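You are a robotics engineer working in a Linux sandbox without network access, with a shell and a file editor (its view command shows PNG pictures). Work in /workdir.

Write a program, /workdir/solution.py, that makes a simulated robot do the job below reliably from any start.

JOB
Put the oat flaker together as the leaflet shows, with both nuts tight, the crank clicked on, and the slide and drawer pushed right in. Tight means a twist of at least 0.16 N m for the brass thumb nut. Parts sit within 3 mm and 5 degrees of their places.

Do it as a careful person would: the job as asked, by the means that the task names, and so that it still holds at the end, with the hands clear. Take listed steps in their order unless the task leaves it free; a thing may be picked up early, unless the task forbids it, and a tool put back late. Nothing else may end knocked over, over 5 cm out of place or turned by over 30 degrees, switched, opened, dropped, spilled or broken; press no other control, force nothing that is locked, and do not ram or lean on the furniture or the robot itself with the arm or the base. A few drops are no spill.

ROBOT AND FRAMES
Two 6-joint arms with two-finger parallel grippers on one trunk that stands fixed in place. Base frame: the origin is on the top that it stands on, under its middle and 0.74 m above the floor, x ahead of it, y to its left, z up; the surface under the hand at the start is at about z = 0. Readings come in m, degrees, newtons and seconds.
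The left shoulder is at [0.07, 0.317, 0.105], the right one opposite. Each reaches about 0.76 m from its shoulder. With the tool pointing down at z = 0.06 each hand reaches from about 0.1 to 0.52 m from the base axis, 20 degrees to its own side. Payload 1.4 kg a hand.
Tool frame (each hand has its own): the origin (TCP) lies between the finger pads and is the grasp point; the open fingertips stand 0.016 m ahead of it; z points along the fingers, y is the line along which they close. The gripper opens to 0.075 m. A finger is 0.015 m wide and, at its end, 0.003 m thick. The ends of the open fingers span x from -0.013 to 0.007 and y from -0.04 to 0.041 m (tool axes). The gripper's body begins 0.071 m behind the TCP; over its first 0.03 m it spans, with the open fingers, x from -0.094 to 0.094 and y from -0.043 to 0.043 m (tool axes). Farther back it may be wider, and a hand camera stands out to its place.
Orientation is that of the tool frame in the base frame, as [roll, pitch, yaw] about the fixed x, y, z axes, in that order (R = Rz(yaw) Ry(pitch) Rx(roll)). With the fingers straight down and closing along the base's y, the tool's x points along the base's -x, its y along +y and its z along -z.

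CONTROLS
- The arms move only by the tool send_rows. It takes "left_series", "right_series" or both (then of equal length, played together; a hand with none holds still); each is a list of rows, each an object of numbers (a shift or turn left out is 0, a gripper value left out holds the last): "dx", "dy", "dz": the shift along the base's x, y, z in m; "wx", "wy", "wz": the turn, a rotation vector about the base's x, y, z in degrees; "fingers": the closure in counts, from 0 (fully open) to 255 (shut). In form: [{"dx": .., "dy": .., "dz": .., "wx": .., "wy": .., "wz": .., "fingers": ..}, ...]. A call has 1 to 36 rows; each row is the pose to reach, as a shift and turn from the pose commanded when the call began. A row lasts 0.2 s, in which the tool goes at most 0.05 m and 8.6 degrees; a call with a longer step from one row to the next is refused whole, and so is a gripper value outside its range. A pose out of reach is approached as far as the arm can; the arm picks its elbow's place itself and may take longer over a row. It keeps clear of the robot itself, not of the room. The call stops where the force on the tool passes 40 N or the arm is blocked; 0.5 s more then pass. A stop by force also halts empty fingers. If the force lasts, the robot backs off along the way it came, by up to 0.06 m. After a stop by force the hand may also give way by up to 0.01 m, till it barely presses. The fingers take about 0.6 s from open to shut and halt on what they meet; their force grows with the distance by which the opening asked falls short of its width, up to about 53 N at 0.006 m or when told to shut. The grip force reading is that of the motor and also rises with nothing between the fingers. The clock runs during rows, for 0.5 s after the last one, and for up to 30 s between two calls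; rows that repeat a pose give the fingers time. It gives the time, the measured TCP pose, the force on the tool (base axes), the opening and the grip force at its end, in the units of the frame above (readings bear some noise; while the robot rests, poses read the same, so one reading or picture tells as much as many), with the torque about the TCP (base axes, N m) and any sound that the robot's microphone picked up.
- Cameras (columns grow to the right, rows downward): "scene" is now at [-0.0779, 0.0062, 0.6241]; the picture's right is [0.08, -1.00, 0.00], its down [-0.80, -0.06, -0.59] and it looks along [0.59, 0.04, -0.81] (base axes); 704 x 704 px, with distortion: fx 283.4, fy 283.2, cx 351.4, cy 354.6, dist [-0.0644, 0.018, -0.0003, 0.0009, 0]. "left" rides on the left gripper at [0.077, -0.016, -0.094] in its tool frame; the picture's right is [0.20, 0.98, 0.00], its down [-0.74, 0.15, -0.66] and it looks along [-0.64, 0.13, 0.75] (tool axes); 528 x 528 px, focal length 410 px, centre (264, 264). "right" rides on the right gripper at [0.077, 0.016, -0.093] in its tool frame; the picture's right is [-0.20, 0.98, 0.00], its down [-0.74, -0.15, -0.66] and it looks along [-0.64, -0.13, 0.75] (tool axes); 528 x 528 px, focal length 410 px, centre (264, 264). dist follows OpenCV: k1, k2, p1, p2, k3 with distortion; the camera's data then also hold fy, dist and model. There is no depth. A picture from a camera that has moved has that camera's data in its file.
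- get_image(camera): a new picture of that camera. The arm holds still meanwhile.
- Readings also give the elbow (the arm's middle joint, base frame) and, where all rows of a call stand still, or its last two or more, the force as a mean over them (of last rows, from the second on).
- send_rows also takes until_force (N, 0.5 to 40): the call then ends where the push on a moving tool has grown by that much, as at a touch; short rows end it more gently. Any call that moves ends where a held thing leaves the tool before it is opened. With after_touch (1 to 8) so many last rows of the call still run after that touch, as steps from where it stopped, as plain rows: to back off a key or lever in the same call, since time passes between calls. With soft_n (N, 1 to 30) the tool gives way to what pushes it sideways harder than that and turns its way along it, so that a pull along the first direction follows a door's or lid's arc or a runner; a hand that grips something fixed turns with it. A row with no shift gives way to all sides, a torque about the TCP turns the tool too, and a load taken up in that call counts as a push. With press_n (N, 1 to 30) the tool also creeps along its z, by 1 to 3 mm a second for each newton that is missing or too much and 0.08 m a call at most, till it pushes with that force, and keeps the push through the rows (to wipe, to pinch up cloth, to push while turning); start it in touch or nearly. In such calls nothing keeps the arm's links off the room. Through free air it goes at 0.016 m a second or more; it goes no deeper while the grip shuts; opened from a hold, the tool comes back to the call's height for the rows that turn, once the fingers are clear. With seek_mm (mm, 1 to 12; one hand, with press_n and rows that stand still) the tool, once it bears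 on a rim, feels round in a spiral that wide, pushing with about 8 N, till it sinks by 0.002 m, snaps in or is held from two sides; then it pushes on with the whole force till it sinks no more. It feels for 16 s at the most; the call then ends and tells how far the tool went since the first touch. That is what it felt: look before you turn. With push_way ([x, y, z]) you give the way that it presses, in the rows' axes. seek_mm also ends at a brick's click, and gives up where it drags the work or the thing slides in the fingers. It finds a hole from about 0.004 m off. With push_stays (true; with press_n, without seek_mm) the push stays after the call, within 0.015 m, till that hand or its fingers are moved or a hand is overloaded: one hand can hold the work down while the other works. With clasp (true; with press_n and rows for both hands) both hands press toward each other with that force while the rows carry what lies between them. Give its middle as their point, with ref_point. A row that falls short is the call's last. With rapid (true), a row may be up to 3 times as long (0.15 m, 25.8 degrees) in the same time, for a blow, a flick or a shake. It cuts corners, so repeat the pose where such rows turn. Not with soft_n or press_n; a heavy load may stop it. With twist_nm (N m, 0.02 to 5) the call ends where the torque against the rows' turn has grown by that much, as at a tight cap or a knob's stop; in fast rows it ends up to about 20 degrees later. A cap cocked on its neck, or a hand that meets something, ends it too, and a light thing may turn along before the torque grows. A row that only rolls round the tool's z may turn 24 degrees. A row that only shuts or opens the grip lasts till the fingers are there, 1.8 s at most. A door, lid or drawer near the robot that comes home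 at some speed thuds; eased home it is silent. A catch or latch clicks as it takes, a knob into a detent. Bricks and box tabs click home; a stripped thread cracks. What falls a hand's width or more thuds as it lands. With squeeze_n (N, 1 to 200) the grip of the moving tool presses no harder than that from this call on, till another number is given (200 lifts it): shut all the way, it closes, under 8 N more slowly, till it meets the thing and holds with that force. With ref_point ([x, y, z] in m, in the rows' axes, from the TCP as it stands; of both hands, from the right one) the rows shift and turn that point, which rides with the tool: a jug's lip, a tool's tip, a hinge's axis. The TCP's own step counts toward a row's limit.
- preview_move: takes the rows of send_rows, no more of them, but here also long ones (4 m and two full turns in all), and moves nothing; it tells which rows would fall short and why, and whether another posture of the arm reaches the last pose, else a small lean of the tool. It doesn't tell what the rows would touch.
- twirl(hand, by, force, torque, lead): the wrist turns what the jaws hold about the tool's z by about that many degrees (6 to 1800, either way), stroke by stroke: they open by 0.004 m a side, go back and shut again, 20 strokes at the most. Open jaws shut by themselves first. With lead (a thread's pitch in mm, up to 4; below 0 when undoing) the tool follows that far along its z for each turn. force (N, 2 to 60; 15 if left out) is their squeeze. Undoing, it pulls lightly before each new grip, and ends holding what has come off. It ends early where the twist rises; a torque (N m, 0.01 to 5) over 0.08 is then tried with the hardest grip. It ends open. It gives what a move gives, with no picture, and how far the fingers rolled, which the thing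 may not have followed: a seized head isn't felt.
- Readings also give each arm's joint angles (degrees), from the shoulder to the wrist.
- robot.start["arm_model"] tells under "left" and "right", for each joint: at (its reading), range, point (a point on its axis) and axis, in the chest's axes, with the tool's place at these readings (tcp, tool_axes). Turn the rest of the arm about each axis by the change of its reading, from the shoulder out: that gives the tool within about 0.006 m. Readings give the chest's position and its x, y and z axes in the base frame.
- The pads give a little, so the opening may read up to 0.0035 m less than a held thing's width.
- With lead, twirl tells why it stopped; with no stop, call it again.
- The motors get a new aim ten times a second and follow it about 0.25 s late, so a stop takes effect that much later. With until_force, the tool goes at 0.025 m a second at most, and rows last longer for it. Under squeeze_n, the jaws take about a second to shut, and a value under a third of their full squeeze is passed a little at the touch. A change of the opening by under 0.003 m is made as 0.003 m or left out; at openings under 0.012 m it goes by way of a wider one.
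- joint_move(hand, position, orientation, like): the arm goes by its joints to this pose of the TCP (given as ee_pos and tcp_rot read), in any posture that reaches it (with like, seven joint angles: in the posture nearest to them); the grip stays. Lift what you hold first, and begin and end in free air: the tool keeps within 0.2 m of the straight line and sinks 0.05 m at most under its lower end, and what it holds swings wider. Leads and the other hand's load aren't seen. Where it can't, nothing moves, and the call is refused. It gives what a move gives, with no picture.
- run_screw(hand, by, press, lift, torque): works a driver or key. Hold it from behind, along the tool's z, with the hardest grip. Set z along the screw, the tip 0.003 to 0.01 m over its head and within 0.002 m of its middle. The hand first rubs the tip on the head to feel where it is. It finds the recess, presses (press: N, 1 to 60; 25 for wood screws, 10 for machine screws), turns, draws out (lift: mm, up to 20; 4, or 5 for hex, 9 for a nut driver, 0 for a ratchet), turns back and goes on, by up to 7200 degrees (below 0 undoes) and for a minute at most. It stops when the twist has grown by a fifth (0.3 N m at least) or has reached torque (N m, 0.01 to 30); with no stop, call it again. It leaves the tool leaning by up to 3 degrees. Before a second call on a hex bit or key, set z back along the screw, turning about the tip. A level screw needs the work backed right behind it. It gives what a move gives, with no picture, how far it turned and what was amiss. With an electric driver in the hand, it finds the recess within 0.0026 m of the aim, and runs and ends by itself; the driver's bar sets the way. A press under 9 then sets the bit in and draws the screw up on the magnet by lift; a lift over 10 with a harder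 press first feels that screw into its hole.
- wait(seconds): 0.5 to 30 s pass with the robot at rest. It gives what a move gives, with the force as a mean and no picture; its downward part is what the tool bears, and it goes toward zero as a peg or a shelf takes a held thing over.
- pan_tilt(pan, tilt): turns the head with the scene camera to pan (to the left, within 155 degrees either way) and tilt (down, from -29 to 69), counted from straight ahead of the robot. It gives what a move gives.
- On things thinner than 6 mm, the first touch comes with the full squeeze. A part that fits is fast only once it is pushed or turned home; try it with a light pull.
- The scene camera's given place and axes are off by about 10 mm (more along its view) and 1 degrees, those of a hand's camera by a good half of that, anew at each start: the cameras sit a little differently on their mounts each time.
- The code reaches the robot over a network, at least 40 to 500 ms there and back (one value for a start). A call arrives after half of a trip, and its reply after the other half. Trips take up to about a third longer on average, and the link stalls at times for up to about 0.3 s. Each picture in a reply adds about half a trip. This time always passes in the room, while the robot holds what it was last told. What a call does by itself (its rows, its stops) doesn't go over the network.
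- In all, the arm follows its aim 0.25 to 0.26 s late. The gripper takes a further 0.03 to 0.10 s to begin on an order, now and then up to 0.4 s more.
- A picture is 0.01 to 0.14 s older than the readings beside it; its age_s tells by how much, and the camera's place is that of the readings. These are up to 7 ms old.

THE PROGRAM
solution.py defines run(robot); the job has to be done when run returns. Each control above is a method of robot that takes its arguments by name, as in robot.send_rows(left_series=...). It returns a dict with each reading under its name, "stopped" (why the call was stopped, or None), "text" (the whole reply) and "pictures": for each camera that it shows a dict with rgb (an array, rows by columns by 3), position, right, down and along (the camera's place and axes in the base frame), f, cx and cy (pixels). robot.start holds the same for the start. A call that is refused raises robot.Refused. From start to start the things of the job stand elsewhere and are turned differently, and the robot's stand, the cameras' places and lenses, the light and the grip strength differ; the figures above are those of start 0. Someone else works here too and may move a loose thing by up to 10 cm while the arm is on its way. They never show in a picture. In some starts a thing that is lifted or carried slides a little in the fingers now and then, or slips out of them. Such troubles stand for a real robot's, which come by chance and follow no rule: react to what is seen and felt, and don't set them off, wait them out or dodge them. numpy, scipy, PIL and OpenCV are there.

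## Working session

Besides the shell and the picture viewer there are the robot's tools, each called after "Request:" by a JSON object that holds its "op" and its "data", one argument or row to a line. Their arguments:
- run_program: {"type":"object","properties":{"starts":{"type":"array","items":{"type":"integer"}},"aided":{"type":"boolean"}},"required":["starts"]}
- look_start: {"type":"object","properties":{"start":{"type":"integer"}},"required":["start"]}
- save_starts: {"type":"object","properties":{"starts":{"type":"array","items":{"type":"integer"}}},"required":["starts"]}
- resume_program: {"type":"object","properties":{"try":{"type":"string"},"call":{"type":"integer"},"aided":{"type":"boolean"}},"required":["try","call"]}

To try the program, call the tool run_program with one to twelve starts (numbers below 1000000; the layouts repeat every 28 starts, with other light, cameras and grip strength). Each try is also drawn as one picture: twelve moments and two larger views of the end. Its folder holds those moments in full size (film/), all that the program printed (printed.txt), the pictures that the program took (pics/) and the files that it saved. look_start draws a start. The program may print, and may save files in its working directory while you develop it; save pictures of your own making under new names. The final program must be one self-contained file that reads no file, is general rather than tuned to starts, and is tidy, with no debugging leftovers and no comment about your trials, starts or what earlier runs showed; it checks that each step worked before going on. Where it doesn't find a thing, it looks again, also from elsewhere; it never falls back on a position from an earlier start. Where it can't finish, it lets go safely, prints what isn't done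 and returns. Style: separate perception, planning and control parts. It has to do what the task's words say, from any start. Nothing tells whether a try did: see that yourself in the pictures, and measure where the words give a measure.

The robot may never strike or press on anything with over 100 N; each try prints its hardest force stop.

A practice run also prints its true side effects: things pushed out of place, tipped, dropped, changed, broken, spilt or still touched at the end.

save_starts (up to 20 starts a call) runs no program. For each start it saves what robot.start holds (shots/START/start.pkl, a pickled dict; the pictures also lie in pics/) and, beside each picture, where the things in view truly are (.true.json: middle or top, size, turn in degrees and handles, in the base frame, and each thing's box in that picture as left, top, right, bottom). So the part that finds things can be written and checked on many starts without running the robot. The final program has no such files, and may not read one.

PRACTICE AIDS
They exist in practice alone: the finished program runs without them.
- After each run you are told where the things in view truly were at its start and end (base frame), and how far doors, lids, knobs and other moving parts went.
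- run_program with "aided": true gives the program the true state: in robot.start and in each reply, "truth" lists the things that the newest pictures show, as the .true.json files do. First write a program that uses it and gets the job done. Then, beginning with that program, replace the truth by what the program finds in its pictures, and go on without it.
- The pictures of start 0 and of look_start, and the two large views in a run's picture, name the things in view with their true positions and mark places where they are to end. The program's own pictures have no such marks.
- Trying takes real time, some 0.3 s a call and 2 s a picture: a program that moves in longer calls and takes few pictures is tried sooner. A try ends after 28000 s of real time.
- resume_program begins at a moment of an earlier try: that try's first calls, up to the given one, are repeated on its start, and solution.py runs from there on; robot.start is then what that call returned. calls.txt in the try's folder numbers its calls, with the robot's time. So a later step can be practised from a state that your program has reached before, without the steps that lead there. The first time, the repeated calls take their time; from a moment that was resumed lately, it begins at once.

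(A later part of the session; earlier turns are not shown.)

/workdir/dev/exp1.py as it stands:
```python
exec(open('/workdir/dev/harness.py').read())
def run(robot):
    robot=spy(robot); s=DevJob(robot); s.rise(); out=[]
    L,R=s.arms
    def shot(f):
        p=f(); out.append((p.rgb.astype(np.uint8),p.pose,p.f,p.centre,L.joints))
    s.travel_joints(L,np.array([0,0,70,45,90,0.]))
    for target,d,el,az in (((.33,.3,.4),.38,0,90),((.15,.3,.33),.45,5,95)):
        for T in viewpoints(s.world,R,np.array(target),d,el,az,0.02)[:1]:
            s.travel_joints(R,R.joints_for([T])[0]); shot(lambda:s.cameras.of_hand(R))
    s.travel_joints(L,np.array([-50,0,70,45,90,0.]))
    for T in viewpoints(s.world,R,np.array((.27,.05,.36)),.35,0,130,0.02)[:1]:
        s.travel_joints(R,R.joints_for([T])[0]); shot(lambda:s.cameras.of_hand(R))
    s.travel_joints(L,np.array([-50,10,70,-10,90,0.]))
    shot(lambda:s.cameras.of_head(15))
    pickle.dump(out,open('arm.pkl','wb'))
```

```bash
cd /workdir; cat src/e_world.py src/h_seats.py; cat dev/full.py
```

```text
# =====================================================================================
# The world: the kinds of part, the ways to hold them, and where everything is believed to be
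# =====================================================================================

FINGERTIP = 0.016


def pinches(centre, closing, width, depths, cost=0.0, along=None, leans=range(-180, 180, 10)):
    """Grasps that close along one axis, with the fingertips reaching so many mm past the centre.

    Gives rows of (tool pose in the part's frame, width, cost), one for each lean about the closing
    axis, counted from the direction given as along.
    """
    closing = unit(closing)
    if along is None:
        along = -Z if abs(closing[2]) < 0.5 else X
    rows = []
    for lean, depth, side in itertools.product(leans, depths, BOTH):
        z = turn(closing, lean)[:3, :3] @ along
        rotation = np.stack([np.cross(side * closing, z), side * closing, z], 1)
        position = np.array(centre) * MM + z * (depth * MM - FINGERTIP)
        rows.append((pose(position, rotation), width * MM, cost + 0.5 * (depths[0] - depth)))
    return rows


def turns(axis, step, period=360):
    return [turn(axis, angle) for angle in np.arange(0, period, step)]


def fingers_fit(shape, grasp, width):
    spheres = hand_spheres(int(width / MM) + 5, 0)
    return (shape.distance(apply(grasp, spheres[:, :3])) > spheres[:, 3]).all()


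class Kind:
    """A sort of thing.

    lying lists the turns in which it can rest on the table, the usual one first; alike lists the turns
    that leave it looking the same; the tint is its redness and yellowness against the table's.
    What is set out facing the robot is turned from it by the angle named facing at the most.
    """

    def __init__(self, name, shape, count=1, tint=None, lying=(np.eye(4),), alike=(np.eye(4),), grasps=(), facing=180):
        self.name, self.shape, self.count, self.tint = name, shape, count, tint
        self.alike, self.facing = list(alike), facing
        self.lying = [lifted(T, -apply(T, shape.corners)[:, 2].min()) for T in lying]
        grasps = [row for row in grasps if fingers_fit(shape, *row[:2])]
        self.grasps, self.widths, self.costs = (np.array([row[k] for row in grasps]) for k in range(3))

    def yaws(self, place, step, most=180):
        """The turns about the upright that make a difference to a thing that lies so."""
        up = place[2, :3]
        yaws = np.arange(0, 360 / sum(up @ T[:3, :3] @ up > 0.99 for T in self.alike), step)
        return yaws[np.abs(wrap(yaws)) <= most]

    def at(self, spot, yaw, lying):
        """The pose in which its middle is over a spot on the table."""
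        place = turn(Z, yaw) @ lying
        return shift(*(spot - apply(place, self.shape.middle))[:2]) @ place


def roller_grasps():
    return [row for spin in turns(Y, 15) for y in (-12, 0, 12) for row in
            pinches((0, y, 0), spin[:3, 0], 30, [5], abs(y) / 6, -spin[:3, 2], range(-40, 41, 20))]


def round_grasps(height, width, depths):
    return [row for spin in turns(Z, 15, 180) for row in
            pinches((0, 0, height), spin[:3, 0], width, depths, leans=range(-60, 61, 10))]


def hopper_grasps():
    return [row for side in turns(Z, 90) for row in
            pinches(side[:3, :3] @ [57.25, 0, 100], side[:3, 0], 5.9, [5.5], leans=range(-60, 61, 10))]


def drawer_grasps():
    leans = range(-60, 61, 10)
    sides = [row for side in BOTH for x, cost in ((20, 0), (45, 1)) for row in
             pinches((x, 35.85 * side, 40), Y, 4.7, [8], cost, leans=leans)]
    ends = [row for x, width in ((-2.1, 11.5), (87.85, 4.7)) for row in pinches((x, 0, 46), X, width, [8, 4], 1, leans=leans)]
    return sides + ends


def crank_grasps():
    return [row for side in BOTH for z in (-22, -30) for row in
            pinches((0, -16.7, z), Y, 6, [4], (z < -25) * 1.5, side * X, range(-50, 51, 10))]


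HALF_TURNS = turns(Z, 180)
WEIGHTS = {"bush": 0.4, "short roller": 2.8, "long roller": 2.9, "guard": 0.2, "clamp": 0.5, "nut": 0.5, "crank": 0.8,
           "hopper": 2.2, "slide": 0.6, "drawer": 0.95, "lid": 1.2}
KINDS = {kind.name: kind for kind in (
    Kind("leaflet", LEAFLET, tint=(0.21, -0.02), facing=30), Kind("frame", FRAME, tint=(0.48, 0.22), facing=60),
    Kind("hopper", HOPPER, tint=(0.56, 0.24), grasps=hopper_grasps()),
    Kind("bowl", BOWL, tint=(0.2, -0.06), alike=turns(Z, 15)),
    Kind("drawer", DRAWER, tint=(0.54, 0.2), grasps=drawer_grasps()),
    Kind("lid", LID, tint=(0.54, 0.09), alike=turns(Z, 90), grasps=round_grasps(29, 25.8, [8])),
    Kind("roller rest", REST), Kind("guard block", GUARD_BLOCK, alike=HALF_TURNS),
    Kind("long roller", LONG_ROLLER, alike=turns(Y, 15), grasps=roller_grasps()),
    Kind("short roller", SHORT_ROLLER, alike=[flip @ spin for flip in HALF_TURNS for spin in turns(Y, 15)],
         grasps=roller_grasps()),
    Kind("guard", GUARD, 2, alike=HALF_TURNS, grasps=pinches((0, 0, 50), X, 3.8, [7, 4], leans=range(-60, 61, 10))),
    Kind("slide", SLIDE, tint=(0.21, -0.05), grasps=pinches((-8.5, 0, 10), Y, 28.8, [4], leans=range(-60, 61, 10))),
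    Kind("clamp", CLAMP, 2, (0.22, -0.11), alike=HALF_TURNS, grasps=pinches((0, 0, 10), Y, 24, [5, 3])),
    Kind("crank", CRANK, tint=(0.42, -0.02), lying=[turn(Y, -90), turn(Y, 90)], grasps=crank_grasps(), facing=60),
    Kind("nut", NUT, 2, (0.75, 0.56), alike=turns(Z, 15), grasps=round_grasps(9, 23.8, [4])),
    Kind("bush", BUSH, 4, (1.04, 0.35), alike=HALF_TURNS,
         grasps=pinches((0, 0, 10), Y, 30.8, [5.5, 3.5]) + pinches((0, 0, 13), X, 19, [4], 4),
         lying=[np.eye(4), turn(X, 180), turn(Y, 90), turn(X, 90)]))}
STANDS = {
    "full roller rest": (("roller rest", np.eye(4)), ("long roller", shift(-0.0313, 0, 0.024)),
                         ("short roller", shift(0.0313, 0, 0.024))),
    "full guard block": (("guard block", np.eye(4)), ("guard", shift(-0.024, 0, 0.005)), ("guard", shift(0.024, 0, 0.005)))}
KINDS.update({name: Kind(name, merged([(KINDS[member].shape, T) for member, T in STANDS[name]]), tint=(0.25, -0.03), **more)
              for name, more in zip(STANDS, ({"facing": 60}, {"alike": HALF_TURNS}))})
STOOD = {member: name for name, members in STANDS.items() for member, _ in members}
SET_OUT = [kind for kind in KINDS.values() if kind.name not in STOOD]


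class Thing:
    """One thing in the room.  While an arm holds it, its pose follows from that arm's."""

    def __init__(self, kind, place):
        self.kind, self.shape = kind, kind.shape
        self.place, self.fitted, self.tumbled = place, False, False
        self.holder = self.grip = self.grasped = self.width = None

    @property
    def pose(self):
        return self.place if self.holder is None else self.holder.pose @ self.grip

    @property
    def middle(self):
        return apply(self.pose, self.shape.middle)

    @property
    def dropped(self):
        return self.holder.opening < 0.5 * self.width

    @property
    def top(self):
        return apply(self.pose, self.shape.corners)[:, 2].max()


def obstacle(place, xs, ys, zs):
    return Thing(Kind("obstacle", Shape([block(xs, ys, zs, 0)])), place)


class World:
    """The frame, the other things and the two arms."""

    def __init__(self, arms):
        self.arms, self.frame, self.table, self.lost = arms, None, None, []
        self.things = [obstacle(np.eye(4), (-50, 50), (-50, 50), (0, 50)),
                       obstacle(np.eye(4), (-110, 25), (-25, 25), (0, 700))]
        self.things += [obstacle(arm.nominal.mount, (-38, 38), (-102, 102), (0, 2)) for arm in arms]

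    def add(self, name, place):
        self.things.append(Thing(KINDS[name], place))
        return self.things[-1]

    def lose(self, thing):
        """Strikes a thing off that is not where it was thought to be."""
        self.lost.append(thing)
        self.things.remove(thing)

    def unpack(self, stand):
        """Counts a stand and the parts on it as separate things from now on."""
        self.things.remove(stand)
        for name, T in STANDS[stand.kind.name]:
            self.add(name, stand.place @ T)

    def missing(self, kind):
        return len(self.named(kind.name)) < kind.count

    def taken(self, point, but):
        """Whether a point lies in some other thing."""
        return any(norm(point - thing.middle) < 0.012 or thing.shape.distance(apply(inverse(thing.pose), point[None]))[0] < 0.002
                   for thing in self.things if thing is not but)

    def named(self, name):
        return [thing for thing in self.things if thing.kind.name == name]

    def loose(self, name):
        return [thing for thing in self.named(name) if not thing.fitted]

    def other(self, arm):
        return self.arms[1] if arm is self.arms[0] else self.arms[0]

    def load(self, arm):
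        return next((thing for thing in self.things if thing.holder is arm), None)
# =====================================================================================
# Planning: the places of the parts in the flaker, and the ways into them
# =====================================================================================

AXLE_HEIGHT, CLAMP_TOP, GUARD_TOP = SLOT_FLOOR + 9.6, CHEEK_TOP + 17, GROOVE_FLOOR + 60
THREAD_LENGTH, THREAD_PITCH = 6.5, 1.0


class Seat(Stop):
    """The place of a part, given in millimetres in the axes of the base that takes it, and the way into it.

    The part goes in by the depth along inward.  The entry lists shifts, and turns about its leading edge,
    from the pose in which that edge is at the mouth: the first hovers over it and the last is well in.
    The hand lets go where the part is still out by so much.  The view gives the distance, elevation and
    azimuth from which a seat is best seen; if there is one, the free hand looks on from there.  A part
    that is seen to be within the slack of its place sits in it.
    """

    def __init__(self, base, origin, alike, inward, depth, edge, entry, out=0, way=(0, 0, 30), gap=3, push=0.0, view=None,
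                 slack=2.4):
        self.base, self.axes, self.edge = base, base.place[:3, :3], apply(base.place, np.add(origin, edge) * MM)
        self.inward, self.depth, self.entry = self.axes @ inward, depth * MM, np.array(entry, float)
        self.home, self.push, self.view = base.place @ pose(np.array(origin) * MM) @ alike, push, view
        self.play, self.slack, self.mouth = max(1.4 * out, 2 * push) * MM, slack * MM, self.edge - self.depth * self.inward
        route = [pose(-0.012 * self.inward) @ self.at(self.entry[0]), self.at(self.entry[2]), self.at(self.entry[-1])]
        super().__init__(self.out_by(out * MM), self.axes @ way * MM, gap * MM, route, self.mouth)

    def out_by(self, length):
        return pose(-length * self.inward) @ self.home

    def at(self, row):
        moved = self.mouth + self.axes @ row[:3] * MM
        return pose(moved) @ turn(self.axes @ row[3:], 1.0) @ pose(-self.edge) @ self.home

    def out(self, place):
        """How far the leading edge of a part in this pose still has to go."""
        return (self.edge - apply(place @ inverse(self.home), self.edge)) @ self.inward

    def resting(self, _place):
        """The pose at home that is nearest to the given one."""
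        return self.home

    def guesses(self, believed):
        """Poses in which a part may have come to rest that was let go in the given one."""
        outs = sorted(np.arange(0, self.depth + 0.002, 0.004), key=lambda out: abs(out - self.out(believed)))
        return [believed] + [self.out_by(out) for out in outs[:8]]

    def holds(self, thing, out=0.0):
        """Whether a part sits as it should, if need be short of home by up to the given length."""
        place = pose(-np.clip(self.out(thing.place), 0, out) * self.inward) @ self.resting(thing.place)
        off = norm(thing.middle - apply(place, thing.shape.middle))
        return off < self.slack + 0.05 * out and norm(difference(place, thing.place)[3:]) < 4 + 40 * out


class Axle(Seat):
    """The crank's seat, in which it swings down by itself."""

    def swung(self, angle):
        return pose(self.edge) @ pose(rotation=self.axes) @ turn(Y, angle)

    def swing(self, place):
        return np.degrees(np.arctan2(*(self.axes.T @ place[:3, 2])[[0, 2]]))

    def resting(self, place):
        return self.swung(self.swing(place))

    def guesses(self, believed):
        return [self.swung(angle) for angle in sorted(range(-48, 49, 6), key=abs)] + [believed]


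def slot_entry(inward, side, tilt, offset, weave):
    """Dips one edge into a slot, sweeps it to the wall on that side, weaves along it and sets the part straight."""
    rows = [(-offset, -4, 0, 1), (-offset, 0, 0, 1), (-offset, 2.6, 0, 1), (-offset / 2, 2.8, 0, 1), (0.5, 3, 0, 1),
            (3.5, 3.2, 0, 1), (4, 3.4, 0.6, 1), (4, 3.6, 1, 1), (4, 3.8, 0, 1), (4, 4, -1, 0.9), (4, 5, 0, 0.7),
            (4, 6.5, 0.4, 0.5), (3, 8.5, -0.3, 0.3), (2, 10.5, 0, 0.15)]
    across = np.cross(side, inward)
    return [np.r_[side * sweep + inward * into + across * weave * off, across * tilt * part] for sweep, into, off, part in rows]


def corner_entry(inward, sides, tilts, offsets, deep, sweep=1.0):
    """Dips one corner in, sweeps it into the corner of the hole, and takes out the second tilt, then the first."""
    rows = [(-1, -1, -4, 1, 1), (-1, -1, 0, 1, 1), (-1, -1, 2.5, 1, 1), (0, 0, 3, 1, 1), (3, 3, 3.3, 1, 1),
            (4, 4, 3.6, 1, 0.65), (4, 4, 3.8, 1, 0.3), (4, 3, 4, 1, -0.1), (4, 2, 4.5, 0.8, -0.2), (4, 0, 5.5, 0.6, 0),
            (3, -1, 7, 0.4, 0), (2, 1, 9, 0.2, 0), (1, 0, 12, 0.05, 0), (0, 0, 15, 0, 0)]
    rows, sides = np.array(rows), np.array(sides)
    sweeps = np.where(np.arange(len(rows))[:, None] < 3, -np.array(offsets), rows[:, :2] * sweep)
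    return np.c_[sweeps @ sides + np.outer(np.minimum(rows[:, 2], deep), inward), rows[:, 3:] * tilts @ np.cross(sides, inward)]


def peg_entry(inward, side, tilt, deep):
    """Hooks the low rim of a hole over a peg, draws it against the peg from that side and sets the part straight."""
    rows = [(1.5, -4, 1), (1.5, -1, 1), (1.5, 1, 1), (1, 2.2, 1), (-1.5, 2.6, 1), (-4, 3, 1), (-5, 3.5, 0.8),
            (-4, 4.5, 0.5), (-2, 0.7 * deep, 0.25), (0, deep, 0)]
    return [np.r_[side * sweep + inward * into, np.cross(side, inward) * tilt * part] for sweep, into, part in rows]


def straight_entry(inward, deep):
    return [np.r_[inward * into, 0, 0, 0] for into in (-4, 0, deep / 3, 2 * deep / 3, deep)]


def bush_seats(frame, end, side):
    return [Seat(frame, (end * SLOT_X, side * STUD_Y, SLOT_FLOOR), alike, -Z, CHEEK_TOP - SLOT_FLOOR, 8 * end * X,
                 slot_entry(-Z, end * X, 18, 4.5, 5)) for alike in HALF_TURNS]


def roller_seats(frame, end, name):
    return [Seat(frame, (end * SLOT_X, 0, AXLE_HEIGHT), alike, -Z, 17, -4 * Z, straight_entry(-Z, 11), gap=2,
                 slack=5.5) for alike in KINDS[name].alike]


def guard_seats(frame, end):
    return [Seat(frame, (end * GROOVE_X, 0, GROOVE_FLOOR), alike, -Z, CHEEK_TOP - GROOVE_FLOOR, (-1.9, 43.5 * side, 0),
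                 corner_entry(-Z, (-X, side * Y), (24, 6), (1.9, 1.8), 15), gap=2) for alike in HALF_TURNS for side in BOTH]


def clamp_seats(frame, side):
    return [Seat(frame, (0, side * STUD_Y, CHEEK_TOP), alike, -Z, STUD_TOP - CHEEK_TOP, (0, 0, 0), peg_entry(-Z, -X, 12, 9))
            for alike in HALF_TURNS]


def nut_seats(frame, side):
    return [Seat(frame, (0, side * STUD_Y, CLAMP_TOP), alike, -Z, STUD_TOP - CLAMP_TOP, (0, 0, 0), straight_entry(-Z, 7),
                 out=THREAD_LENGTH, gap=4) for alike in KINDS["nut"].alike]


def crank_seats(frame):
    return [Axle(frame, (-SLOT_X, -80, AXLE_HEIGHT), spin, Y, 12, (0, 0, 0), peg_entry(Y, spin[:3, 2], 10, 7),
                 way=22 * spin[:3, 0] * np.sign(spin[2, 0] + 0.5 * spin[0, 0]), gap=4, push=2.0) for spin in turns(Y, 15)]


def hopper_seats(frame):
    return [Seat(frame, (0, 0, GUARD_TOP), np.eye(4), -Z, 31, (0, 0, -6), straight_entry(-Z, 33), way=(0, 0, 22), gap=5,
                 view=(0.2, 15, 45))]


def slide_seats(hopper):
    return [Seat(hopper, (-HOPPER_FRONT, 0, MOUTH[0] + 0.4), np.eye(4), X, 78.2, (78.2, 25.5 * side, 0),
                 corner_entry(X, (-Z, side * Y), (12, 6), (1.5, 1.8), 7, (0.8, 0.6)), out=40, way=(-15, 0, 20),
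                 view=(0.17, 20, 50)) for side in BOTH]


def drawer_seats(frame):
    return [Seat(frame, (-CHEEK_END, 0, BASE_TOP + 0.7), np.eye(4), X, 90.2, (90.2, 38.2 * side, 0),
                 np.array(slot_entry(X, side * Y, 8, 4, 0)) * [2, 1, 1, 1, 1, 1] + [0, 0, 3, 0, 0, 0], out=45,
                 way=(-8, 0, 18), gap=5, view=(0.2, 25, 45)) for side in BOTH]


def lid_seats(hopper):
    return [Seat(hopper, (0, 0, HOPPER_TOP), alike, -Z, 6, (-53.2, 53.2 * side, -6),
                 corner_entry(-Z, (-X, side * Y), (4, 3), (2, 2), 8, 0.5), way=(-15, 0, 15), view=(0.22, 5, 45))
            for alike in KINDS["lid"].alike for side in BOTH]
exec(open('/workdir/dev/harness.py').read())
def run(robot):
    go(DevJob(spy(robot)))
    import resource; log('mem',resource.getrusage(resource.RUSAGE_SELF).ru_maxrss//1024)
```

```bash
cd /workdir; cat /tmp/feas.txt | tail -15; cat dev/harness.py; cat dev/lg.sh; cp dev/full.py dev/exp1.py; cp -r src snap/s07
```

```text
3 y+0.00 bu:l bu:r bu:l bu:l sh:l lo:l gu:l gu:l cl:l cl:l nu:l nu:r cr:? ho:r sl:rl dr:r li:r 5s
4 y+0.11 bu:ll bu:l bu:l bu:l sh:l lo:l gu:l gu:l cl:l cl:l nu:l nu:l cr:? ho:rr sl:rl dr:r li:r 4s
5 y-0.00 bu:l bu:r bu:l bu:lr sh:l lo:l gu:l gu:l cl:r cl:l nu:l nu:r cr:? ho:rl sl:r dr:rr li:r 5s
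6 y+0.01 bu:l bu:r bu:l bu:l sh:XX lo:l gu:l gu:l cl:l cl:? nu:l nu:r cr:r ho:r sl:rl dr:rr li:r 6s
7 y-0.10 bu:r bu:rr bu:r bu:r sh:l lo:l gu:l gu:l cl:r cl:lr nu:r nu:r cr:? ho:r sl:r dr:r li:r 4s
8 y-0.00 bu:ll bu:r bu:l bu:l sh:l lo:l gu:l gu:l cl:l cl:? nu:r nu:r cr:r ho:r sl:r dr:r li:r 4s
9 y+0.09 bu:rl bu:l bu:ll bu:? sh:l lo:l gu:l gu:l cl:l cl:l nu:l nu:l cr:l ho:ll sl:rl dr:rl li:r 6s
10 y-0.00 bu:XX bu:r bu:l bu:l sh:l lo:l gu:l gu:l cl:l cl:? nu:l nu:r cr:r ho:r sl:r dr:rr li:r 5s
11 y-0.09 bu:rr bu:r bu:l bu:lr sh:l lo:l gu:l gu:l cl:l cl:lr nu:r nu:r cr:? ho:r sl:rr dr:r li:r 5s
12 y-0.10 bu:r bu:r bu:r bu:r sh:l lo:l gu:l gu:l cl:lr cl:lr nu:r nu:? cr:r ho:r sl:rr dr:r li:r 3s
13 y-0.11 bu:rr bu:r bu:l bu:lr sh:l lo:l gu:r gu:l cl:l cl:lr nu:r nu:r cr:? ho:r sl:rr dr:r li:r 5s
14 y+0.01 bu:l bu:r bu:l bu:l sh:l lo:l gu:l gu:l cl:l cl:l nu:l nu:r cr:? ho:r sl:r dr:rr li:r 4s
15 y-0.00 bu:rl bu:lr bu:r bu:? sh:l lo:l gu:l gu:l cl:l cl:? nu:l nu:r cr:r ho:r sl:r dr:rr li:r 5s
16 y+0.01 bu:ll bu:lr bu:r bu:l sh:l lo:l gu:l gu:l cl:l cl:? nu:l nu:r cr:r ho:r sl:r dr:rr li:r 5s
17 y+0.01 bu:l bu:lr bu:l bu:l sh:l lo:l gu:l gu:l cl:l cl:l nu:l nu:r cr:? ho:rl sl:r dr:r li:r 4s
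"""development only: loads src, logs, checkpoints, overlays"""
import os
os.environ['OMP_NUM_THREADS']=os.environ['OPENBLAS_NUM_THREADS']='1'
import glob, pickle, time, sys, json, traceback, io
for _f in sorted(glob.glob('/workdir/src/*.py')): exec(compile(open(_f).read(),_f,'exec'))
cv2.setNumThreads(1)
np.set_printoptions(precision=2,suppress=True,linewidth=170)
_log=open('log.txt','a',buffering=1); T0=time.time(); U=np.array([1e3,1e3,1e3,1,1,1])
class Spy:
    def __init__(s,robot,n=0): s._r=robot; s.start=robot.start; s.n=n; s.Refused=robot.Refused; s.t=0; s.last_truth=[]; s.keep(robot.start)
    def keep(s,r):
        s.t=r.get('t',s.t)
        if r.get('truth'): s.last_truth=r['truth']
    def __getattr__(s,name):
        f=getattr(s._r,name)
        def g(**k):
            r=f(**k); s.n+=1; s.keep(r); s.last=r
            extra={a:b for a,b in k.items() if 'series' not in a and a!='camera'}
            if r.get('stopped') or 'out of reach' in r.get('text','') or 'sound' in r.get('text','').lower() or VERBOSE and extra: log('  call',name,extra,'stopped:',r.get('stopped'),'|',' / '.join(l for l in r['text'].split('\n') if not l.startswith(('left_','right_','chest','head','t:','truth','left joints','right joints')))[:500])
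            odd={a:b for a,b in r.items() if not a.startswith(('left_','right_','chest','head pan','truth','left joints','right joints')) and a not in ('t','text','pictures','stopped','taken','stops so far') and not a.startswith('stopped in') and 'out of reach' not in a}
            if odd: log('  ODD',name,str(odd)[:300])
            return r
        return g
SPY=None; VERBOSE=False
def log(*a):
    print('[%d %.0fs r%.0f c%.0f]'%(SPY.n,SPY.t,time.time()-T0,time.process_time()) if SPY else '',*a,file=_log)
def overlay(items,size=None,gamma=0.75):
    pic=items[0][0]; pts=[pic.project(apply(T,sh.points[visible_edges(pic,sh,T,o)])) for _,sh,T,o in items]
    k=1.5; box=np.array([0,0,pic.size])
    if size and len(pts[0]):
        lo,hi=pts[0].min(0),pts[0].max(0); w=max((hi-lo).max()*1.5+30,160); box=np.array([*((lo+hi)/2-w/2),w]); k=size/w
    n=size or int(box[2]*k); M=np.array([[k,0,-box[0]*k],[0,k,-box[1]*k]])
    im=(255*(np.clip(cv2.warpAffine(pic.rgb,M,(n,n),flags=cv2.INTER_CUBIC),0,255)/255)**gamma).astype(np.uint8)
    for P,c in zip(pts,[(0,255,0),(0,255,255),(255,255,0),(255,0,255)]*9):
        for p in (P-box[:2])*k: cv2.circle(im,(int(p[0]*8),int(p[1]*8)),6,c,-1,cv2.LINE_AA,3)
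    return im[::-1,::-1].copy() if pic.size==528 else im
def show(adj,name,size=None):
    items=adj.fit.items
    for i,pic in enumerate(dict.fromkeys(it[0] for it in items)):
        cv2.imwrite('o%04d_%s%s.jpg'%(SPY.n,name.replace(' ','_'),'_b'*i),overlay([it for it in items if it[0] is pic],size)[...,::-1])
    log('  fit',name,' '.join('%s %.2f/%d'%(t.kind.name,adj.support[t],adj.count[t]) for t in adj.things),'x',(adj.fit.x.reshape(-1,6)*U).round(1).tolist())
class _P(pickle.Pickler):
    def persistent_id(s,o):
        if isinstance(o,Spy): return ('robot',)
        if isinstance(o,Kind) and KINDS.get(o.name) is o: return ('kind',o.name)
        if isinstance(o,Shape):
            for k in KINDS.values():
                if k.shape is o: return ('shape',k.name)
        if isinstance(o,type(log)) and globals().get(o.__name__) is o: return ('class',o.__name__)
        if isinstance(o,type) and globals().get(o.__name__) is o and o.__module__ not in sys.builtin_module_names and o.__name__ in OWN: return ('class',o.__name__)
class _U(pickle.Unpickler):
    def persistent_load(s,p): return {'robot':lambda:SPY,'kind':lambda:KINDS[p[1]],'shape':lambda:KINDS[p[1]].shape,'class':lambda:globals()[p[1]]}[p[0]]()
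import re
OWN={'DevJob'}|{m for _f in glob.glob('/workdir/src/*.py') for m in re.findall(r'^class (\w+)',open(_f).read(),re.M)}
def checkpoint(job,name=''):
    with open('ck%04d.pkl'%SPY.n,'wb') as f: _P(f).dump(job)
    log('CHECKPOINT',name)
def restore(path,cls=None):
    SPY.n=int(path[-8:-4]); job=_U(open(path,'rb')).load()
    if cls: job.__class__=cls
    for a in job.arms: a.__dict__.setdefault('refused',[])
    return job
def keep(pic,name):
    if pic is not None: cv2.imwrite('o%04d_%s.jpg'%(SPY.n,name),(255*(pic.rgb[::-1,::-1,::-1]/255)**.7).astype(np.uint8),[1,97])
def start_number(): return int(re.findall(r'start(\d+)',os.getcwd())[0])
def spy(robot):
    global SPY; SPY=Spy(robot); return SPY
NAMES={'bronze bush':'bush','long roller':'long roller','short roller':'short roller','clear guard':'guard','bearing clamp':'clamp','oat hopper':'hopper','feed slide':'slide','hopper lid':'lid','flake drawer':'drawer','brass thumb nut':'nut','flaker crank':'crank'}
def truth_in_frame(job,name):
    F=inverse(job.world.frame.place)
    return [((apply(F,t['centre'])*1e3).round(1).tolist(),round(t['yaw']),t['tilt']) for t in getattr(SPY,'last_truth',[]) if NAMES.get(t['name'])==name]
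class DevJob(Job):
    until=None
    def survey(s):
        if s.world.frame is None:
            Job.survey(s); log('frame',s.world.frame.place[:2,3]*1e3,yaw_of(s.world.frame.place)); checkpoint(s,'calibrated')
    def persist(s,step):
        if step.done: return
        if step.title==s.until: raise SystemError('stop')
        Job.persist(s,step); checkpoint(s,step.title)
def go(s):
    try: s.run()
    except Exception: log(traceback.format_exc())
#!/bin/bash
# lg.sh run-glob [regex] [width] [from-call] [to-call]: compact log
g=$1; [[ $g == *start* ]] || g="$g*"
for d in /workdir/runs/$g/; do echo "== $(basename $d)"; sed -E -e 's/ x \[\[.*//' -e 's/ r[0-9]+ c[0-9]+\]/]/' -e 's/array\(//g' -e 's/\]\)/]/g' -e 's/ +/ /g' -e 's/([0-9]\.[0-9])[0-9]{3,}/\1/g' $d/log.txt | grep -v ' sag ' | awk -v a=${4:-0} -v b=${5:-99999} '{ if ($0 ~ /^\[[0-9]+ /) n=substr($1,2)+0; if (n>=a && n<=b) print }' | grep -E "${2:-.}" | cut -c1-${3:-170}; done
```

```bash
cd /workdir; cat src/g_perception.py src/g_survey.py
```

```text
# =====================================================================================
# Perception: where the things and the hands are
# =====================================================================================

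HAND_SPREADS = np.array([0.002, 0.002, 0.002, 0.4, 0.4, 0.4])
ON_TABLE = np.array([0.01, 0.01, 0.0001, 0.05, 0.05, 10])
AS_GRASPED = np.array([0.0005, 0.0001, 0.0005, 0.12, 0.15, 0.12])
IN_HAND = np.array([0.004, 0.0005, 0.004, 0.7, 6, 0.7])
ANYHOW = np.array([0.004, 0.004, 0.004, 5, 5, 5])


def hiding_shapes(world, picture, thing):
    """The other things, in the camera's frame, that may stand in front of a thing."""
    back = inverse(picture.pose)
    target = apply(back, thing.middle)
    found = []
    for other in world.things:
        middle = apply(back, other.middle)
        along = np.clip(middle @ target / (target @ target), 0, 1)
        if other is not thing and not other.shape.clear and other.kind.name != "obstacle" \
                and norm(middle - along * target) < other.shape.radius + along * thing.shape.radius:
            found.append((other.shape, back @ other.pose, 0.0))
    return found


class Adjustment:
    """Fits things, and the hands that carry them and the cameras, to pictures taken at rest.

    free maps each thing that may be out of place to its spreads: in the base's axes, or in the tool's
    if it is held.  The anchors are taken as they are.  The search for the things begins at the given steps.
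    """

    def __init__(self, world, pictures, free, anchors=(), reaches=(16, 6, 4, 3, 2, 2), steps=0.0, hands=HAND_SPREADS):
        self.free, self.things = list(free), list(free) + list(anchors)
        carriers = [picture.arm for picture in pictures] + [thing.holder for thing in free]
        self.arms = [arm for arm in world.arms if arm in carriers]
        self.tools = {arm: displaced(arm.pose, -arm.correction) for arm in self.arms}
        self.before = {thing: (thing.grip if thing.holder else thing.place, thing.middle) for thing in free}
        pairs = [(picture, thing, hiding_shapes(world, picture, thing)) for thing in self.things for picture in pictures]

        def layout(x):
            self._unpack(x)
            eyes = {p: inverse(self.hands[p.arm] @ p.arm.camera if p.arm else p.pose) for p in pictures}
            return [(p, thing.shape, eyes[p] @ self.poses.get(thing, thing.place), others) for p, thing, others in pairs]

        start = np.concatenate([arm.correction for arm in self.arms] + [np.zeros(6 * len(free)) + steps])
        self.fit = Fit(layout, np.concatenate([hands] * len(self.arms) + list(free.values())), start, reaches)
        counts = np.reshape(self.fit.counts, (len(self.things), -1))
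        supports = np.reshape(self.fit.supports, counts.shape)
        self.count = dict(zip(self.things, counts.sum(1)))
        self.support = dict(zip(self.things, (supports * counts).sum(1) / np.maximum(counts.sum(1), 1e-6)))

    def _unpack(self, x):
        steps = x.reshape(-1, 6)
        self.corrections = dict(zip(self.arms, steps))
        self.hands = {arm: displaced(self.tools[arm], step) for arm, step in self.corrections.items()}
        self.poses, self.grips = {}, {}
        for thing, step in zip(self.free, steps[len(self.arms):]):
            T, middle = self.before[thing]
            if thing.holder:
                self.grips[thing] = displaced(np.eye(4), step) @ T
                self.poses[thing] = self.hands[thing.holder] @ self.grips[thing]
            else:
                self.poses[thing] = displaced(pose(middle), step) @ pose(-middle) @ T

    def merit(self, thing):
        """How many more of a thing's edge points were found than chance would give."""
        return (self.support[thing] - 0.25) * self.count[thing]

    def rank(self, thing):
        """A thing's support, marked down where little of it shows."""
        return self.support[thing] * self.count[thing] / (self.count[thing] + 40)

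    def moved(self, thing):
        return apply(self.poses[thing], thing.shape.middle) - self.before[thing][1]

    def accept(self):
        for arm, step in self.corrections.items():
            arm.correction = step.copy()
        for thing in self.free:
            if thing.holder:
                thing.grip = self.grips[thing]
            else:
                thing.place = self.poses[thing]
        return self


def align(world, picture, *anchors):
    """Fixes where a hand is from its picture of things whose places are known, the largest of them first."""
    arm, base = picture.arm, anchors[0]
    fits = [Adjustment(world, [picture], {}, anchors, (20, 8, 4, 3, 2, 2))]
    if fits[0].support[base] < 0.55:
        steps = np.random.default_rng(0).normal(0, [0.002] * 3 + [1] * 3, (40, 6))
        guesses = [inverse(displaced(arm.pose, step) @ arm.camera) @ base.pose for step in steps]
        for _, T in slide_search(picture, base.shape, guesses, 24, 6, hiding_shapes(world, picture, base), 3):
            arm.correction = difference(fits[0].tools[arm], base.pose @ inverse(arm.camera @ T))
            fits.append(Adjustment(world, [picture], {}, anchors, (8, 6, 4, 3, 2, 2)))
    best = max(fits, key=lambda fit: fit.merit(base)).accept()
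    picture.pose = arm.pose @ arm.camera
    if best.support[base] < 0.6 or len(anchors) > 1: show(best, "align")  #D


def spun(thing, yaw, offset=(0, 0, 0)):
    """A thing's pose after a turn about the upright through its middle, and a shift."""
    return pose(thing.middle + offset) @ turn(Z, yaw) @ pose(-thing.middle) @ thing.place


def table_guesses(world, picture, thing, yaws, reach, keep=4):
    """Poses on the table, within the reach of where a thing is believed to lie, that suit the picture."""
    eye, back, height = picture.pose[:3, 3], inverse(picture.pose), thing.middle[2]
    distance = norm(thing.middle - eye)
    away = unit((thing.middle - eye) * [1, 1, 0])
    step = 4 * distance ** 2 / (picture.f * thing.shape.radius)
    steps = np.arange(-(reach // step), reach // step + 1) * step
    guesses = [back @ spun(thing, yaw, away * d) for yaw in yaws for d in steps]
    window = min(reach * picture.f / distance + 8, 150)
    found = []
    for _, T in slide_search(picture, thing.shape, guesses, window, 5, hiding_shapes(world, picture, thing), 4 * keep):
        T = picture.pose @ T
        ray = apply(T, thing.shape.middle) - eye
        spot = eye + ray * (height - eye[2]) / min(ray[2], -1e-3)
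        place = spun(thing, yaw_of(T @ inverse(thing.place)), spot - thing.middle)
        new = all(norm(difference(place, other) * [1, 1, 1, 0, 0, 0.0004]) > 0.003 for other in found)
        if new and not world.taken(spot, thing):
            found.append(place)
    return found[:keep]


def find_on_table(world, picture, thing, reach, most=180):
    """The best fit of a thing on the table, near where it is believed to lie and turned by so much at the most; or None."""
    believed, middle, guesses, trials = thing.place, thing.middle, [], []
    for thing.place in [thing.kind.at(middle, 0, lying) for lying in thing.kind.lying] if thing.tumbled else [believed]:
        guesses += table_guesses(world, picture, thing, thing.kind.yaws(thing.place, min(7.5, most), most), reach)
    for thing.place in guesses:
        trials.append(Adjustment(world, [picture], {thing: ON_TABLE}, reaches=(12, 9, 6, 4, 3, 2, 2)))
    thing.place = believed
    return max(trials, key=lambda trial: trial.rank(thing), default=None)


def find_again(world, picture, thing):
    """The best fit of a thing on the table whose pose is known to within some millimetres."""
    fits = [Adjustment(world, [picture], {thing: ON_TABLE / 4}, reaches=(24, 10, 5, 3, 2, 2)),
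            find_on_table(world, picture, thing, 0.01, 5)]
    return max(filter(None, fits), key=lambda fit: fit.rank(thing) - 8 * norm(fit.moved(thing)))


def slips(picture, thing, spreads):
    """Steps by which a held thing may have drooped under its weight, or slid as its hand's picture suggests."""
    camera, middle = thing.holder.camera, apply(thing.grip, thing.shape.middle)
    droop = np.r_[0, 0, 0, 100 * np.cross(middle, -thing.holder.pose[2, :3])]
    steps = np.random.default_rng(0).normal(0, spreads, (250, 6))
    guesses = [inverse(camera) @ displaced(np.eye(4), step) @ thing.grip for step in steps]
    slid = [camera @ T @ inverse(thing.grip) for _, T in slide_search(picture, thing.shape, guesses, 14, 6, keep=3)]
    return [droop * part for part in (0.5, 1, 1.5) if norm(droop) > 2] + [difference(np.eye(4), T) for T in slid]


def find_in_hand(world, pictures, thing, anchors=()):
    """Fits a held thing, which stays as it was grasped unless the pictures clearly show otherwise."""
    thing.grip = thing.grasped
    spreads = IN_HAND + 40 * abs(apply(thing.grip, thing.shape.middle)[1]) * np.r_[0, 0, 0, 1, 0, 1]
    unmoved = Adjustment(world, pictures, {thing: AS_GRASPED}, anchors)
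    fits = [Adjustment(world, pictures, {thing: spreads}, anchors, (24, 12, 8, 6, 4, 3, 2, 2))]
    if max(unmoved.support[thing], fits[0].support[thing]) < 0.6:
        fits += [Adjustment(world, pictures, {thing: spreads}, anchors, (12, 8, 6, 4, 3, 2, 2), step)
                 for step in slips(pictures[0], thing, spreads)]
    moved = max(fits, key=lambda fit: fit.merit(thing))
    if moved.merit(thing) < unmoved.merit(thing) + 0.1 * unmoved.count[thing]:
        return unmoved.accept()
    thing.grasped = moved.grips[thing]
    return moved.accept()


def find_in_seat(world, pictures, thing, seat):
    """The best fit of a part that was let go somewhere on the way into its seat."""
    believed, trials = thing.place, []
    for thing.place in seat.guesses(believed):
        trials.append(Adjustment(world, pictures, {thing: ANYHOW / 4}, [seat.base], (10, 6, 4, 3, 2, 2)))
        if trials[-1].support[thing] > 0.72:
            break
    thing.place = believed
    return max(trials, key=lambda trial: trial.merit(thing))


def slot_darkness(world, picture, hopper, end):
    """How much darker than the wall above and below it is where the slot would be at one end; None if hidden."""
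    points = np.array([((HOPPER_FRONT + 0.1) * end, y, np.mean(MOUTH) + dz) for dz in np.arange(-9, 10) for y in range(-20, 21, 4)]) * MM
    T = inverse(picture.pose) @ hopper.pose
    seen = apply(T, points)
    pixels = picture.project(seen)
    shown = picture.inside(pixels) & (-end * T[:3, 0] @ unit(seen[0]) > 0.3)
    for shape, place, grow in picture.blockers + hiding_shapes(world, picture, hopper) + [(hopper.shape, T, 0.0)]:
        shown &= ~shape.hides(inverse(place)[:3, 3], apply(inverse(place), seen), grow)
    columns = shown.reshape(19, -1).all(0)
    if columns.sum() < 4:
        return None
    profile = np.median(picture.sample(pixels).mean(2).reshape(19, -1)[:, columns], axis=1)
    return 1 - profile[6:13].min() / min(profile[:3].mean(), profile[-3:].mean())


def find_anyhow(picture, shape, T, spreads, window, count=60):
    """The best fit of a shape that is about at T in the camera's frame: its support and its pose."""
    random = np.random.default_rng(0)
    guesses = [nudged(T, random.normal(0, spreads) * (k > 0), shape.middle) for k in range(count)]
    best = (0.0, T)
    for _, guess in slide_search(picture, shape, guesses, window, 6, keep=4):
        fit = Fit(lambda x: [(picture, shape, nudged(guess, x, shape.middle), ())], spreads, reaches=(8, 6, 4, 3, 2, 2))
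        best = max(best, (fit.supports[0], fit.items[0][2]), key=lambda pair: pair[0])
        if best[0] > 0.7:
            break
    return best


def camera_on_hand(arm, picture):
    """Where the camera sits on the hand, found from the outline of the fingers; and how well that fits."""
    picture.blockers = []
    outline, T = outline_shape(arm.opening / MM), inverse(arm.nominal_camera)
    spreads = np.array([0.004, 0.004, 0.008, 0.5, 0.5, 0.5])
    guesses = [pose(step) @ T for step in np.random.default_rng(0).normal(0, 1.3 * spreads[:3], (300, 3))]
    fits = [Fit(lambda x: [(picture, outline, displaced(np.eye(4), x) @ T, ())], spreads,
                np.r_[(guess @ inverse(T))[:3, 3], 0, 0, 0], (12, 8, 5, 3, 2))
            for _, guess in slide_search(picture, outline, guesses, 8, 6)]
    best = max(fits, key=lambda fit: fit.supports[0])
    return best.supports[0], inverse(best.items[0][2])


class Calibration:
    """Finds the frame's place and the errors of both arms from sightings of the frame."""

    NOISE = np.array([0.0005] * 3 + [0.12] * 3)
    FRAME_SPREADS = np.array([0.03, 0.03, 3.0])

    def __init__(self, world):
        self.world, self.first_guess = world, world.frame.place
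        self.sightings = {arm: [] for arm in world.arms}
        self.x = np.zeros(3 + 2 * len(Kinematics.ERROR_SPREADS))

    def add(self, arm, frame_in_camera):
        self.sightings[arm].append((arm.joints, inverse(arm.camera @ frame_in_camera)))
        self.x = least_squares(self._misfit, self.x, loss="soft_l1", f_scale=2.0, max_nfev=8).x
        self.world.frame.place, models = self._models(self.x)
        for each, model in zip(self.world.arms, models):
            each.kin = model

    def _models(self, x):
        dx, dy, yaw = x[:3] * self.FRAME_SPREADS
        errors = Kinematics.USUAL_ERRORS + x[3:].reshape(2, -1) * Kinematics.ERROR_SPREADS
        return (shift(dx, dy) @ self.first_guess @ turn(Z, yaw),
                [Kinematics(arm.nominal.description, e) for arm, e in zip(self.world.arms, errors)])

    def _misfit(self, x):
        frame, models = self._models(x)
        rows = [x]
        for arm, model in zip(self.world.arms, models):
            if self.sightings[arm]:
                joints, tools = map(np.array, zip(*self.sightings[arm]))
                expected, seen = model.chain(joints)[0], frame @ tools
                turned = Rotation.from_matrix(seen[:, :3, :3] @ expected[:, :3, :3].transpose(0, 2, 1))
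                miss = np.c_[seen[:, :3, 3] - expected[:, :3, 3], turned.as_rotvec(degrees=True)]
                rows.append((miss / self.NOISE).ravel())
        return np.concatenate(rows)


class Cameras:
    """Takes the pictures, and tells each one where it was taken from and which hands are in the way."""

    def __init__(self, robot, world):
        self.robot, self.world = robot, world
        self.head_error = np.eye(4)

    def of_head(self, pan=0):
        self.robot.pan_tilt(pan=pan, tilt=54)
        picture = Picture(self.robot.get_image(camera="scene")["pictures"]["scene"])
        picture.pose = picture.pose @ self.head_error
        return self._with_hands(picture)

    def align_head(self, picture):
        """Learns from the frame how the head's camera sits, and puts right what was placed by its picture."""
        frame, spreads = self.world.frame, np.array([0.002, 0.002, 0.004, 0.25, 0.25, 0.25])
        believed = inverse(picture.pose) @ frame.place
        support, seen = find_anyhow(picture, FRAME, believed, 2 * spreads, 25, 10)
        if support < 0.5:
            return
        fit = Fit(lambda x: [(picture, FRAME, displaced(np.eye(4), x) @ believed, ())], spreads,
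                  difference(np.eye(4), seen @ inverse(believed)))
        self.head_error = inverse(displaced(np.eye(4), fit.x))
        back, picture.pose = inverse(picture.pose), picture.pose @ self.head_error
        for thing in self.world.things:
            if thing.kind.name in KINDS and thing is not frame:
                spot = picture.on_table(picture.project(apply(back, thing.middle)), thing.middle[2])
                thing.place = spun(thing, yaw_of(picture.pose @ back), spot - thing.middle)

    def of_hand(self, arm):
        picture = Picture(self.robot.get_image(camera=arm.side)["pictures"][arm.side])
        arm.read_pose = picture.pose @ inverse(arm.nominal_camera)
        picture.arm, picture.pose = arm, arm.pose @ arm.camera
        return self._with_hands(picture)

    def _with_hands(self, picture):
        picture.blockers = [(hand_shape(int(round(arm.opening / MM))), inverse(picture.pose) @ arm.pose,
                             0.001 if arm is picture.arm else 0.002) for arm in self.world.arms]
        return picture
# =====================================================================================
# Perception: taking stock of the table
# =====================================================================================


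def disc(radius):
    return cv2.getStructuringElement(cv2.MORPH_ELLIPSE, (2 * radius + 1,) * 2)


def best_apart(rated, kind, count):
    """The best of some pairs of a score and a pose, leaving out those that are much the same."""
    chosen = []
    for _, place in sorted(rated, key=lambda pair: -pair[0]):
        if len(chosen) < count and all(norm(apply(place - other, kind.shape.middle)) > 0.15 * kind.shape.radius
                                       or np.abs(place - other)[:3, :3].max() > 0.1 for other in chosen):
            chosen.append(place)
    return chosen


class Stocktaking:
    """Explains what stands out from the table in one picture, thing by thing.

    Its map is 1 where something is still unexplained, -1 on the bare table and 0 where nothing can be told,
    as beyond the table's far edge.
    """

    def __init__(self, world, picture):
        self.world, self.picture, self.back = world, picture, inverse(picture.pose)
        bare = (picture.tints[..., 0] > 0.72) & (np.abs(picture.tints[..., 1]) < 0.12)
        self.map = np.where(bare, -1, 1).astype(np.float32)
        spots = picture.on_table(np.dstack(np.meshgrid(*[np.arange(picture.size)] * 2)))
        if world.table is None:
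            world.table = self._table_edges(bare, spots)
        self.beyond = (spots[..., 0] > world.table[1, 0]).astype(np.float32)
        self.map[((spots[..., :2] < world.table[0]) | (spots[..., :2] > world.table[1])).any(-1)] = 0
        for shape, T, _ in picture.blockers:
            self._cross_out(shape, T, 0.003)
        for arm in world.arms:
            self._cross_out(arm_shape(arm), self.back, 0.0)
        for thing in world.things:
            if thing.shape.depth(apply(inverse(thing.pose), picture.pose[None, :3, 3]))[0] > 0.02:
                self._cross_out(thing.shape, self.back @ thing.pose, 0.004)

    @staticmethod
    def _table_edges(bare, spots):
        within = bare & (np.abs(spots[..., 0] - 0.5) < 0.45) & (np.abs(spots[..., 1]) < 1)
        labels = ndimage.label(cv2.morphologyEx(within.astype(np.uint8), cv2.MORPH_OPEN, disc(3)))[0]
        points = spots[labels == np.argmax(np.bincount(labels[labels > 0]))]
        return np.percentile(points[:, :2], [0.2, 99.8], axis=0) + [[0, 0.03], [-0.02, -0.03]]

    def _cross_out(self, shape, T, margin):
        pixels = margin * self.picture.f / max(apply(T, shape.middle)[2], 0.1)
        self.map[cv2.dilate(self.picture.outline(shape, T), disc(int(pixels + 1))) > 0] = 0

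    def _seeds(self, kind, lying, count):
        """Spots on the table where there is a patch of about the right size."""
        step = max(0.004, kind.shape.radius / 4)
        xs, ys = (np.arange(low, high, step) for low, high in self.world.table.T)
        spots = np.array([(x, y, min(apply(lying, kind.shape.middle)[2], 0.065)) for x in xs for y in ys])
        points = apply(self.back, spots)
        keep = (points[:, 2] > 0.05) & self.picture.inside(self.picture.project(points))
        spots, points = spots[keep], points[keep]
        pixels, radii = self.picture.project(points), kind.shape.radius * self.picture.f / points[:, 2:]
        sums = cv2.integral(np.maximum(self.map, 0))

        def mean(part):
            (a, b), (c, d) = (np.clip(pixels + sign * part * radii + 1, 0, self.picture.size).astype(int).T for sign in BOTH)
            return (sums[b, a] - sums[b, c] - sums[d, a] + sums[d, c]) / np.maximum((a - c) * (b - d), 1)

        merit, chosen = mean(0.5) - 1.3 * mean(1.6) + 0.5 * mean(1.0), []
        while len(chosen) < count and len(merit) and merit.max() > 0.03:
            chosen.append(spots[np.argmax(merit)])
            merit[np.linalg.norm(spots - chosen[-1], axis=1) < kind.shape.radius] = 0
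        return chosen

    def _slide(self, shape, place, window):
        """Slides a shape's outline over the map; gives the best contrast and the pose that has it."""
        T = self.back @ place
        pixels, middle = self.picture.project(apply(T, shape.corners)), apply(place, shape.middle)
        extent = np.ptp(pixels, axis=0).max()
        scale = 1 + int(extent // 60)
        reach = int(window * extent / scale)
        corner = np.floor(pixels.min(0)) - 4 * scale
        width, height = (np.ptp(pixels, axis=0) / scale).astype(int) + 10
        inside = self.picture.outline(shape, T, np.zeros((height, width), np.uint8), corner, scale)
        around = cv2.dilate(inside, disc(3)) - inside
        inside, around = ((mask / max(2 * mask.sum(), 1)).astype(np.float32) for mask in (inside, around))
        warp = np.c_[scale * np.eye(2), corner - reach * scale + (scale - 1) / 2]

        def overlap(image, kernel):
            patch = cv2.warpAffine(image, warp, (width + 2 * reach, height + 2 * reach),
                                   flags=cv2.INTER_LINEAR | cv2.WARP_INVERSE_MAP)
            return cv2.matchTemplate(patch, kernel, cv2.TM_CCORR)

        tall = overlap(self.beyond, inside) if middle[2] > 0.03 else 0
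        _, contrast, _, best = cv2.minMaxLoc(overlap(self.map, inside - around) + tall)
        pixel = self.picture.project(apply(self.back, middle)) + scale * (np.array(best) - reach)
        return contrast, pose(self.picture.on_table(pixel, middle[2]) - middle) @ place

    def _fitted(self, kind, place):
        """The pose that the picture's edges make of a guess, and how well they bear it out."""
        thing = Thing(kind, place)
        pixels = kind.shape.radius * self.picture.f / apply(self.back, thing.middle)[2]
        reaches = (20, 8) * int(pixels > 60) + (8,) * int(pixels > 25) + (5, 3, 2, 2)
        fit = Adjustment(self.world, [self.picture], {thing: ON_TABLE * (1 + (pixels > 60))}, hands=HAND_SPREADS / 100,
                         reaches=reaches)
        return fit.poses[thing], fit.support[thing]

    def _score(self, kind, place, support):
        outline = self.picture.outline(kind.shape, self.back @ place) > 0
        fresh = outline & (self.map > 0)
        if fresh.sum() < 0.15 * outline.sum() or not fresh.any():
            return 0.0
        odd = 0.0 if kind.tint is None else max(0.0, norm(self.picture.tints[fresh].mean(0) - kind.tint) - 0.15)
        return self._slide(kind.shape, place, 0)[0] + 0.7 * support - odd

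    def candidates(self, kind, poses):
        """Fitted poses, each with its support, for a kind of thing that lies in one of these ways."""
        found = []
        for lying in poses:
            for spot in self._seeds(kind, lying, 6 + kind.count):
                yaws = kind.yaws(lying, 15, 180 if self.world.frame else kind.facing)
                trials = [self._slide(kind.shape, kind.at(spot, yaw, lying), 0.3) for yaw in yaws]
                found += sorted(trials, key=lambda pair: -pair[0])[:3]
        found = [self._slide(kind.shape, place, 0.1) for place in best_apart(found, kind, 24)]
        return [self._fitted(kind, place) for place in best_apart(found, kind, 4 + 4 * kind.count)]

    def find(self, kinds, tumbled=False, least=0.7):
        """Lets the missing kinds compete for what is unexplained, and adds the winners to the world."""
        entries = [[np.inf, kind, *found] for kind in filter(self.world.missing, kinds)
                   for found in self.candidates(kind, kind.lying if tumbled else kind.lying[:1])]
        while entries:
            entry = max(entries, key=lambda each: each[0])
            bound, kind, place, support = entry
            entry[0] = self._score(kind, place, support) if self.world.missing(kind) else 0.0
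            if entry[0] < least:
                entries = [each for each in entries if each is not entry]
            elif entry[0] >= bound:
                log('found', kind.name, round(entry[0], 2), apply(place, kind.shape.middle) * 1e3) if self.world.frame or entry[0] < 1 else 0  #D
                self.world.add(kind.name, place).tumbled = tumbled
                self._cross_out(kind.shape, self.back @ place, 0.004)

    def find_all(self):
        """The first stocktaking: everything lies as it was set out, the rollers and guards on their stands."""
        for least in (1.1, 1.0, 0.85, 0.7):
            self.find(SET_OUT, least=least)


def arm_shape(arm):
    """A rough hull of an arm's links, in the base frame."""
    joints = [arm.kin.mount[:3, 3], *arm.kin.chain(arm.joints)[1][0]]
    ball = np.vstack([sign * np.eye(3) for sign in BOTH] + [np.array(list(itertools.product(BOTH, repeat=3))) * 0.58]) * 0.042
    return Shape([Solid(np.vstack([a + ball, b + ball]) / MM, 0) for a, b in zip(joints, joints[1:])])
```

```bash
cd /workdir; cat solution.py; cat dev/exp1.py; tail -11 /tmp/feas.txt; pgrep -fa feas | head; ls runs | tail -3; df -h /workdir | tail -1
```

```text
exec(open('/workdir/dev/exp1.py').read())
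exec(open('/workdir/dev/harness.py').read())
def run(robot):
    go(DevJob(spy(robot)))
    import resource; log('mem',resource.getrusage(resource.RUSAGE_SELF).ru_maxrss//1024)
17 y+0.01 bu:l bu:lr bu:l bu:l sh:l lo:l gu:l gu:l cl:l cl:l nu:l nu:r cr:? ho:rl sl:r dr:r li:r 4s
18 y-0.10 bu:lr bu:lr bu:l bu:lr sh:l lo:l gu:r gu:r cl:l cl:l nu:r nu:r cr:? ho:r sl:rr dr:r li:r 5s
19 y+0.00 bu:l bu:r bu:l bu:? sh:l lo:l gu:l gu:l cl:XX cl:l nu:l nu:r cr:r ho:r sl:rl dr:r li:r 4s
20 y-0.06 bu:r bu:r bu:ll bu:r sh:l lo:l gu:l gu:l cl:l cl:l nu:r nu:r cr:? ho:r sl:r dr:r li:r 4s
21 y-0.00 bu:rl bu:r bu:l bu:? sh:l lo:l gu:l gu:l cl:l cl:l nu:l nu:r cr:r ho:r sl:r dr:rr li:r 4s
22 y+0.00 bu:l bu:r bu:l bu:l sh:l lo:l gu:l gu:l cl:l cl:? nu:l nu:r cr:r ho:r sl:rl dr:rr li:r 4s
23 y+0.05 bu:l bu:l bu:? bu:? sh:l lo:l gu:l gu:l cl:? cl:? nu:l nu:r cr:r ho:r sl:r dr:r li:r 3s
24 y+0.11 bu:ll bu:l bu:l bu:ll sh:l lo:l gu:l gu:l cl:l cl:? nu:l nu:l cr:r ho:ll sl:rl dr:l li:r 4s
25 y+0.05 bu:ll bu:r bu:l bu:? sh:l lo:l gu:l gu:l cl:l cl:l nu:l nu:r cr:r ho:rl sl:r dr:rl li:r 5s
26 y+0.01 bu:l bu:rr bu:r bu:l sh:l lo:l gu:l gu:l cl:r cl:l nu:l nu:r cr:? ho:r sl:r dr:rr li:r 5s
27 y-0.09 bu:r bu:lr bu:l bu:lr sh:l lo:l gu:l gu:l cl:l cl:lr nu:r nu:r cr:? ho:r sl:rr dr:r li:r 4s
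037_start9
038_start24
039_start16
/dev/vda        252G  2.7G   79G   4% /
```

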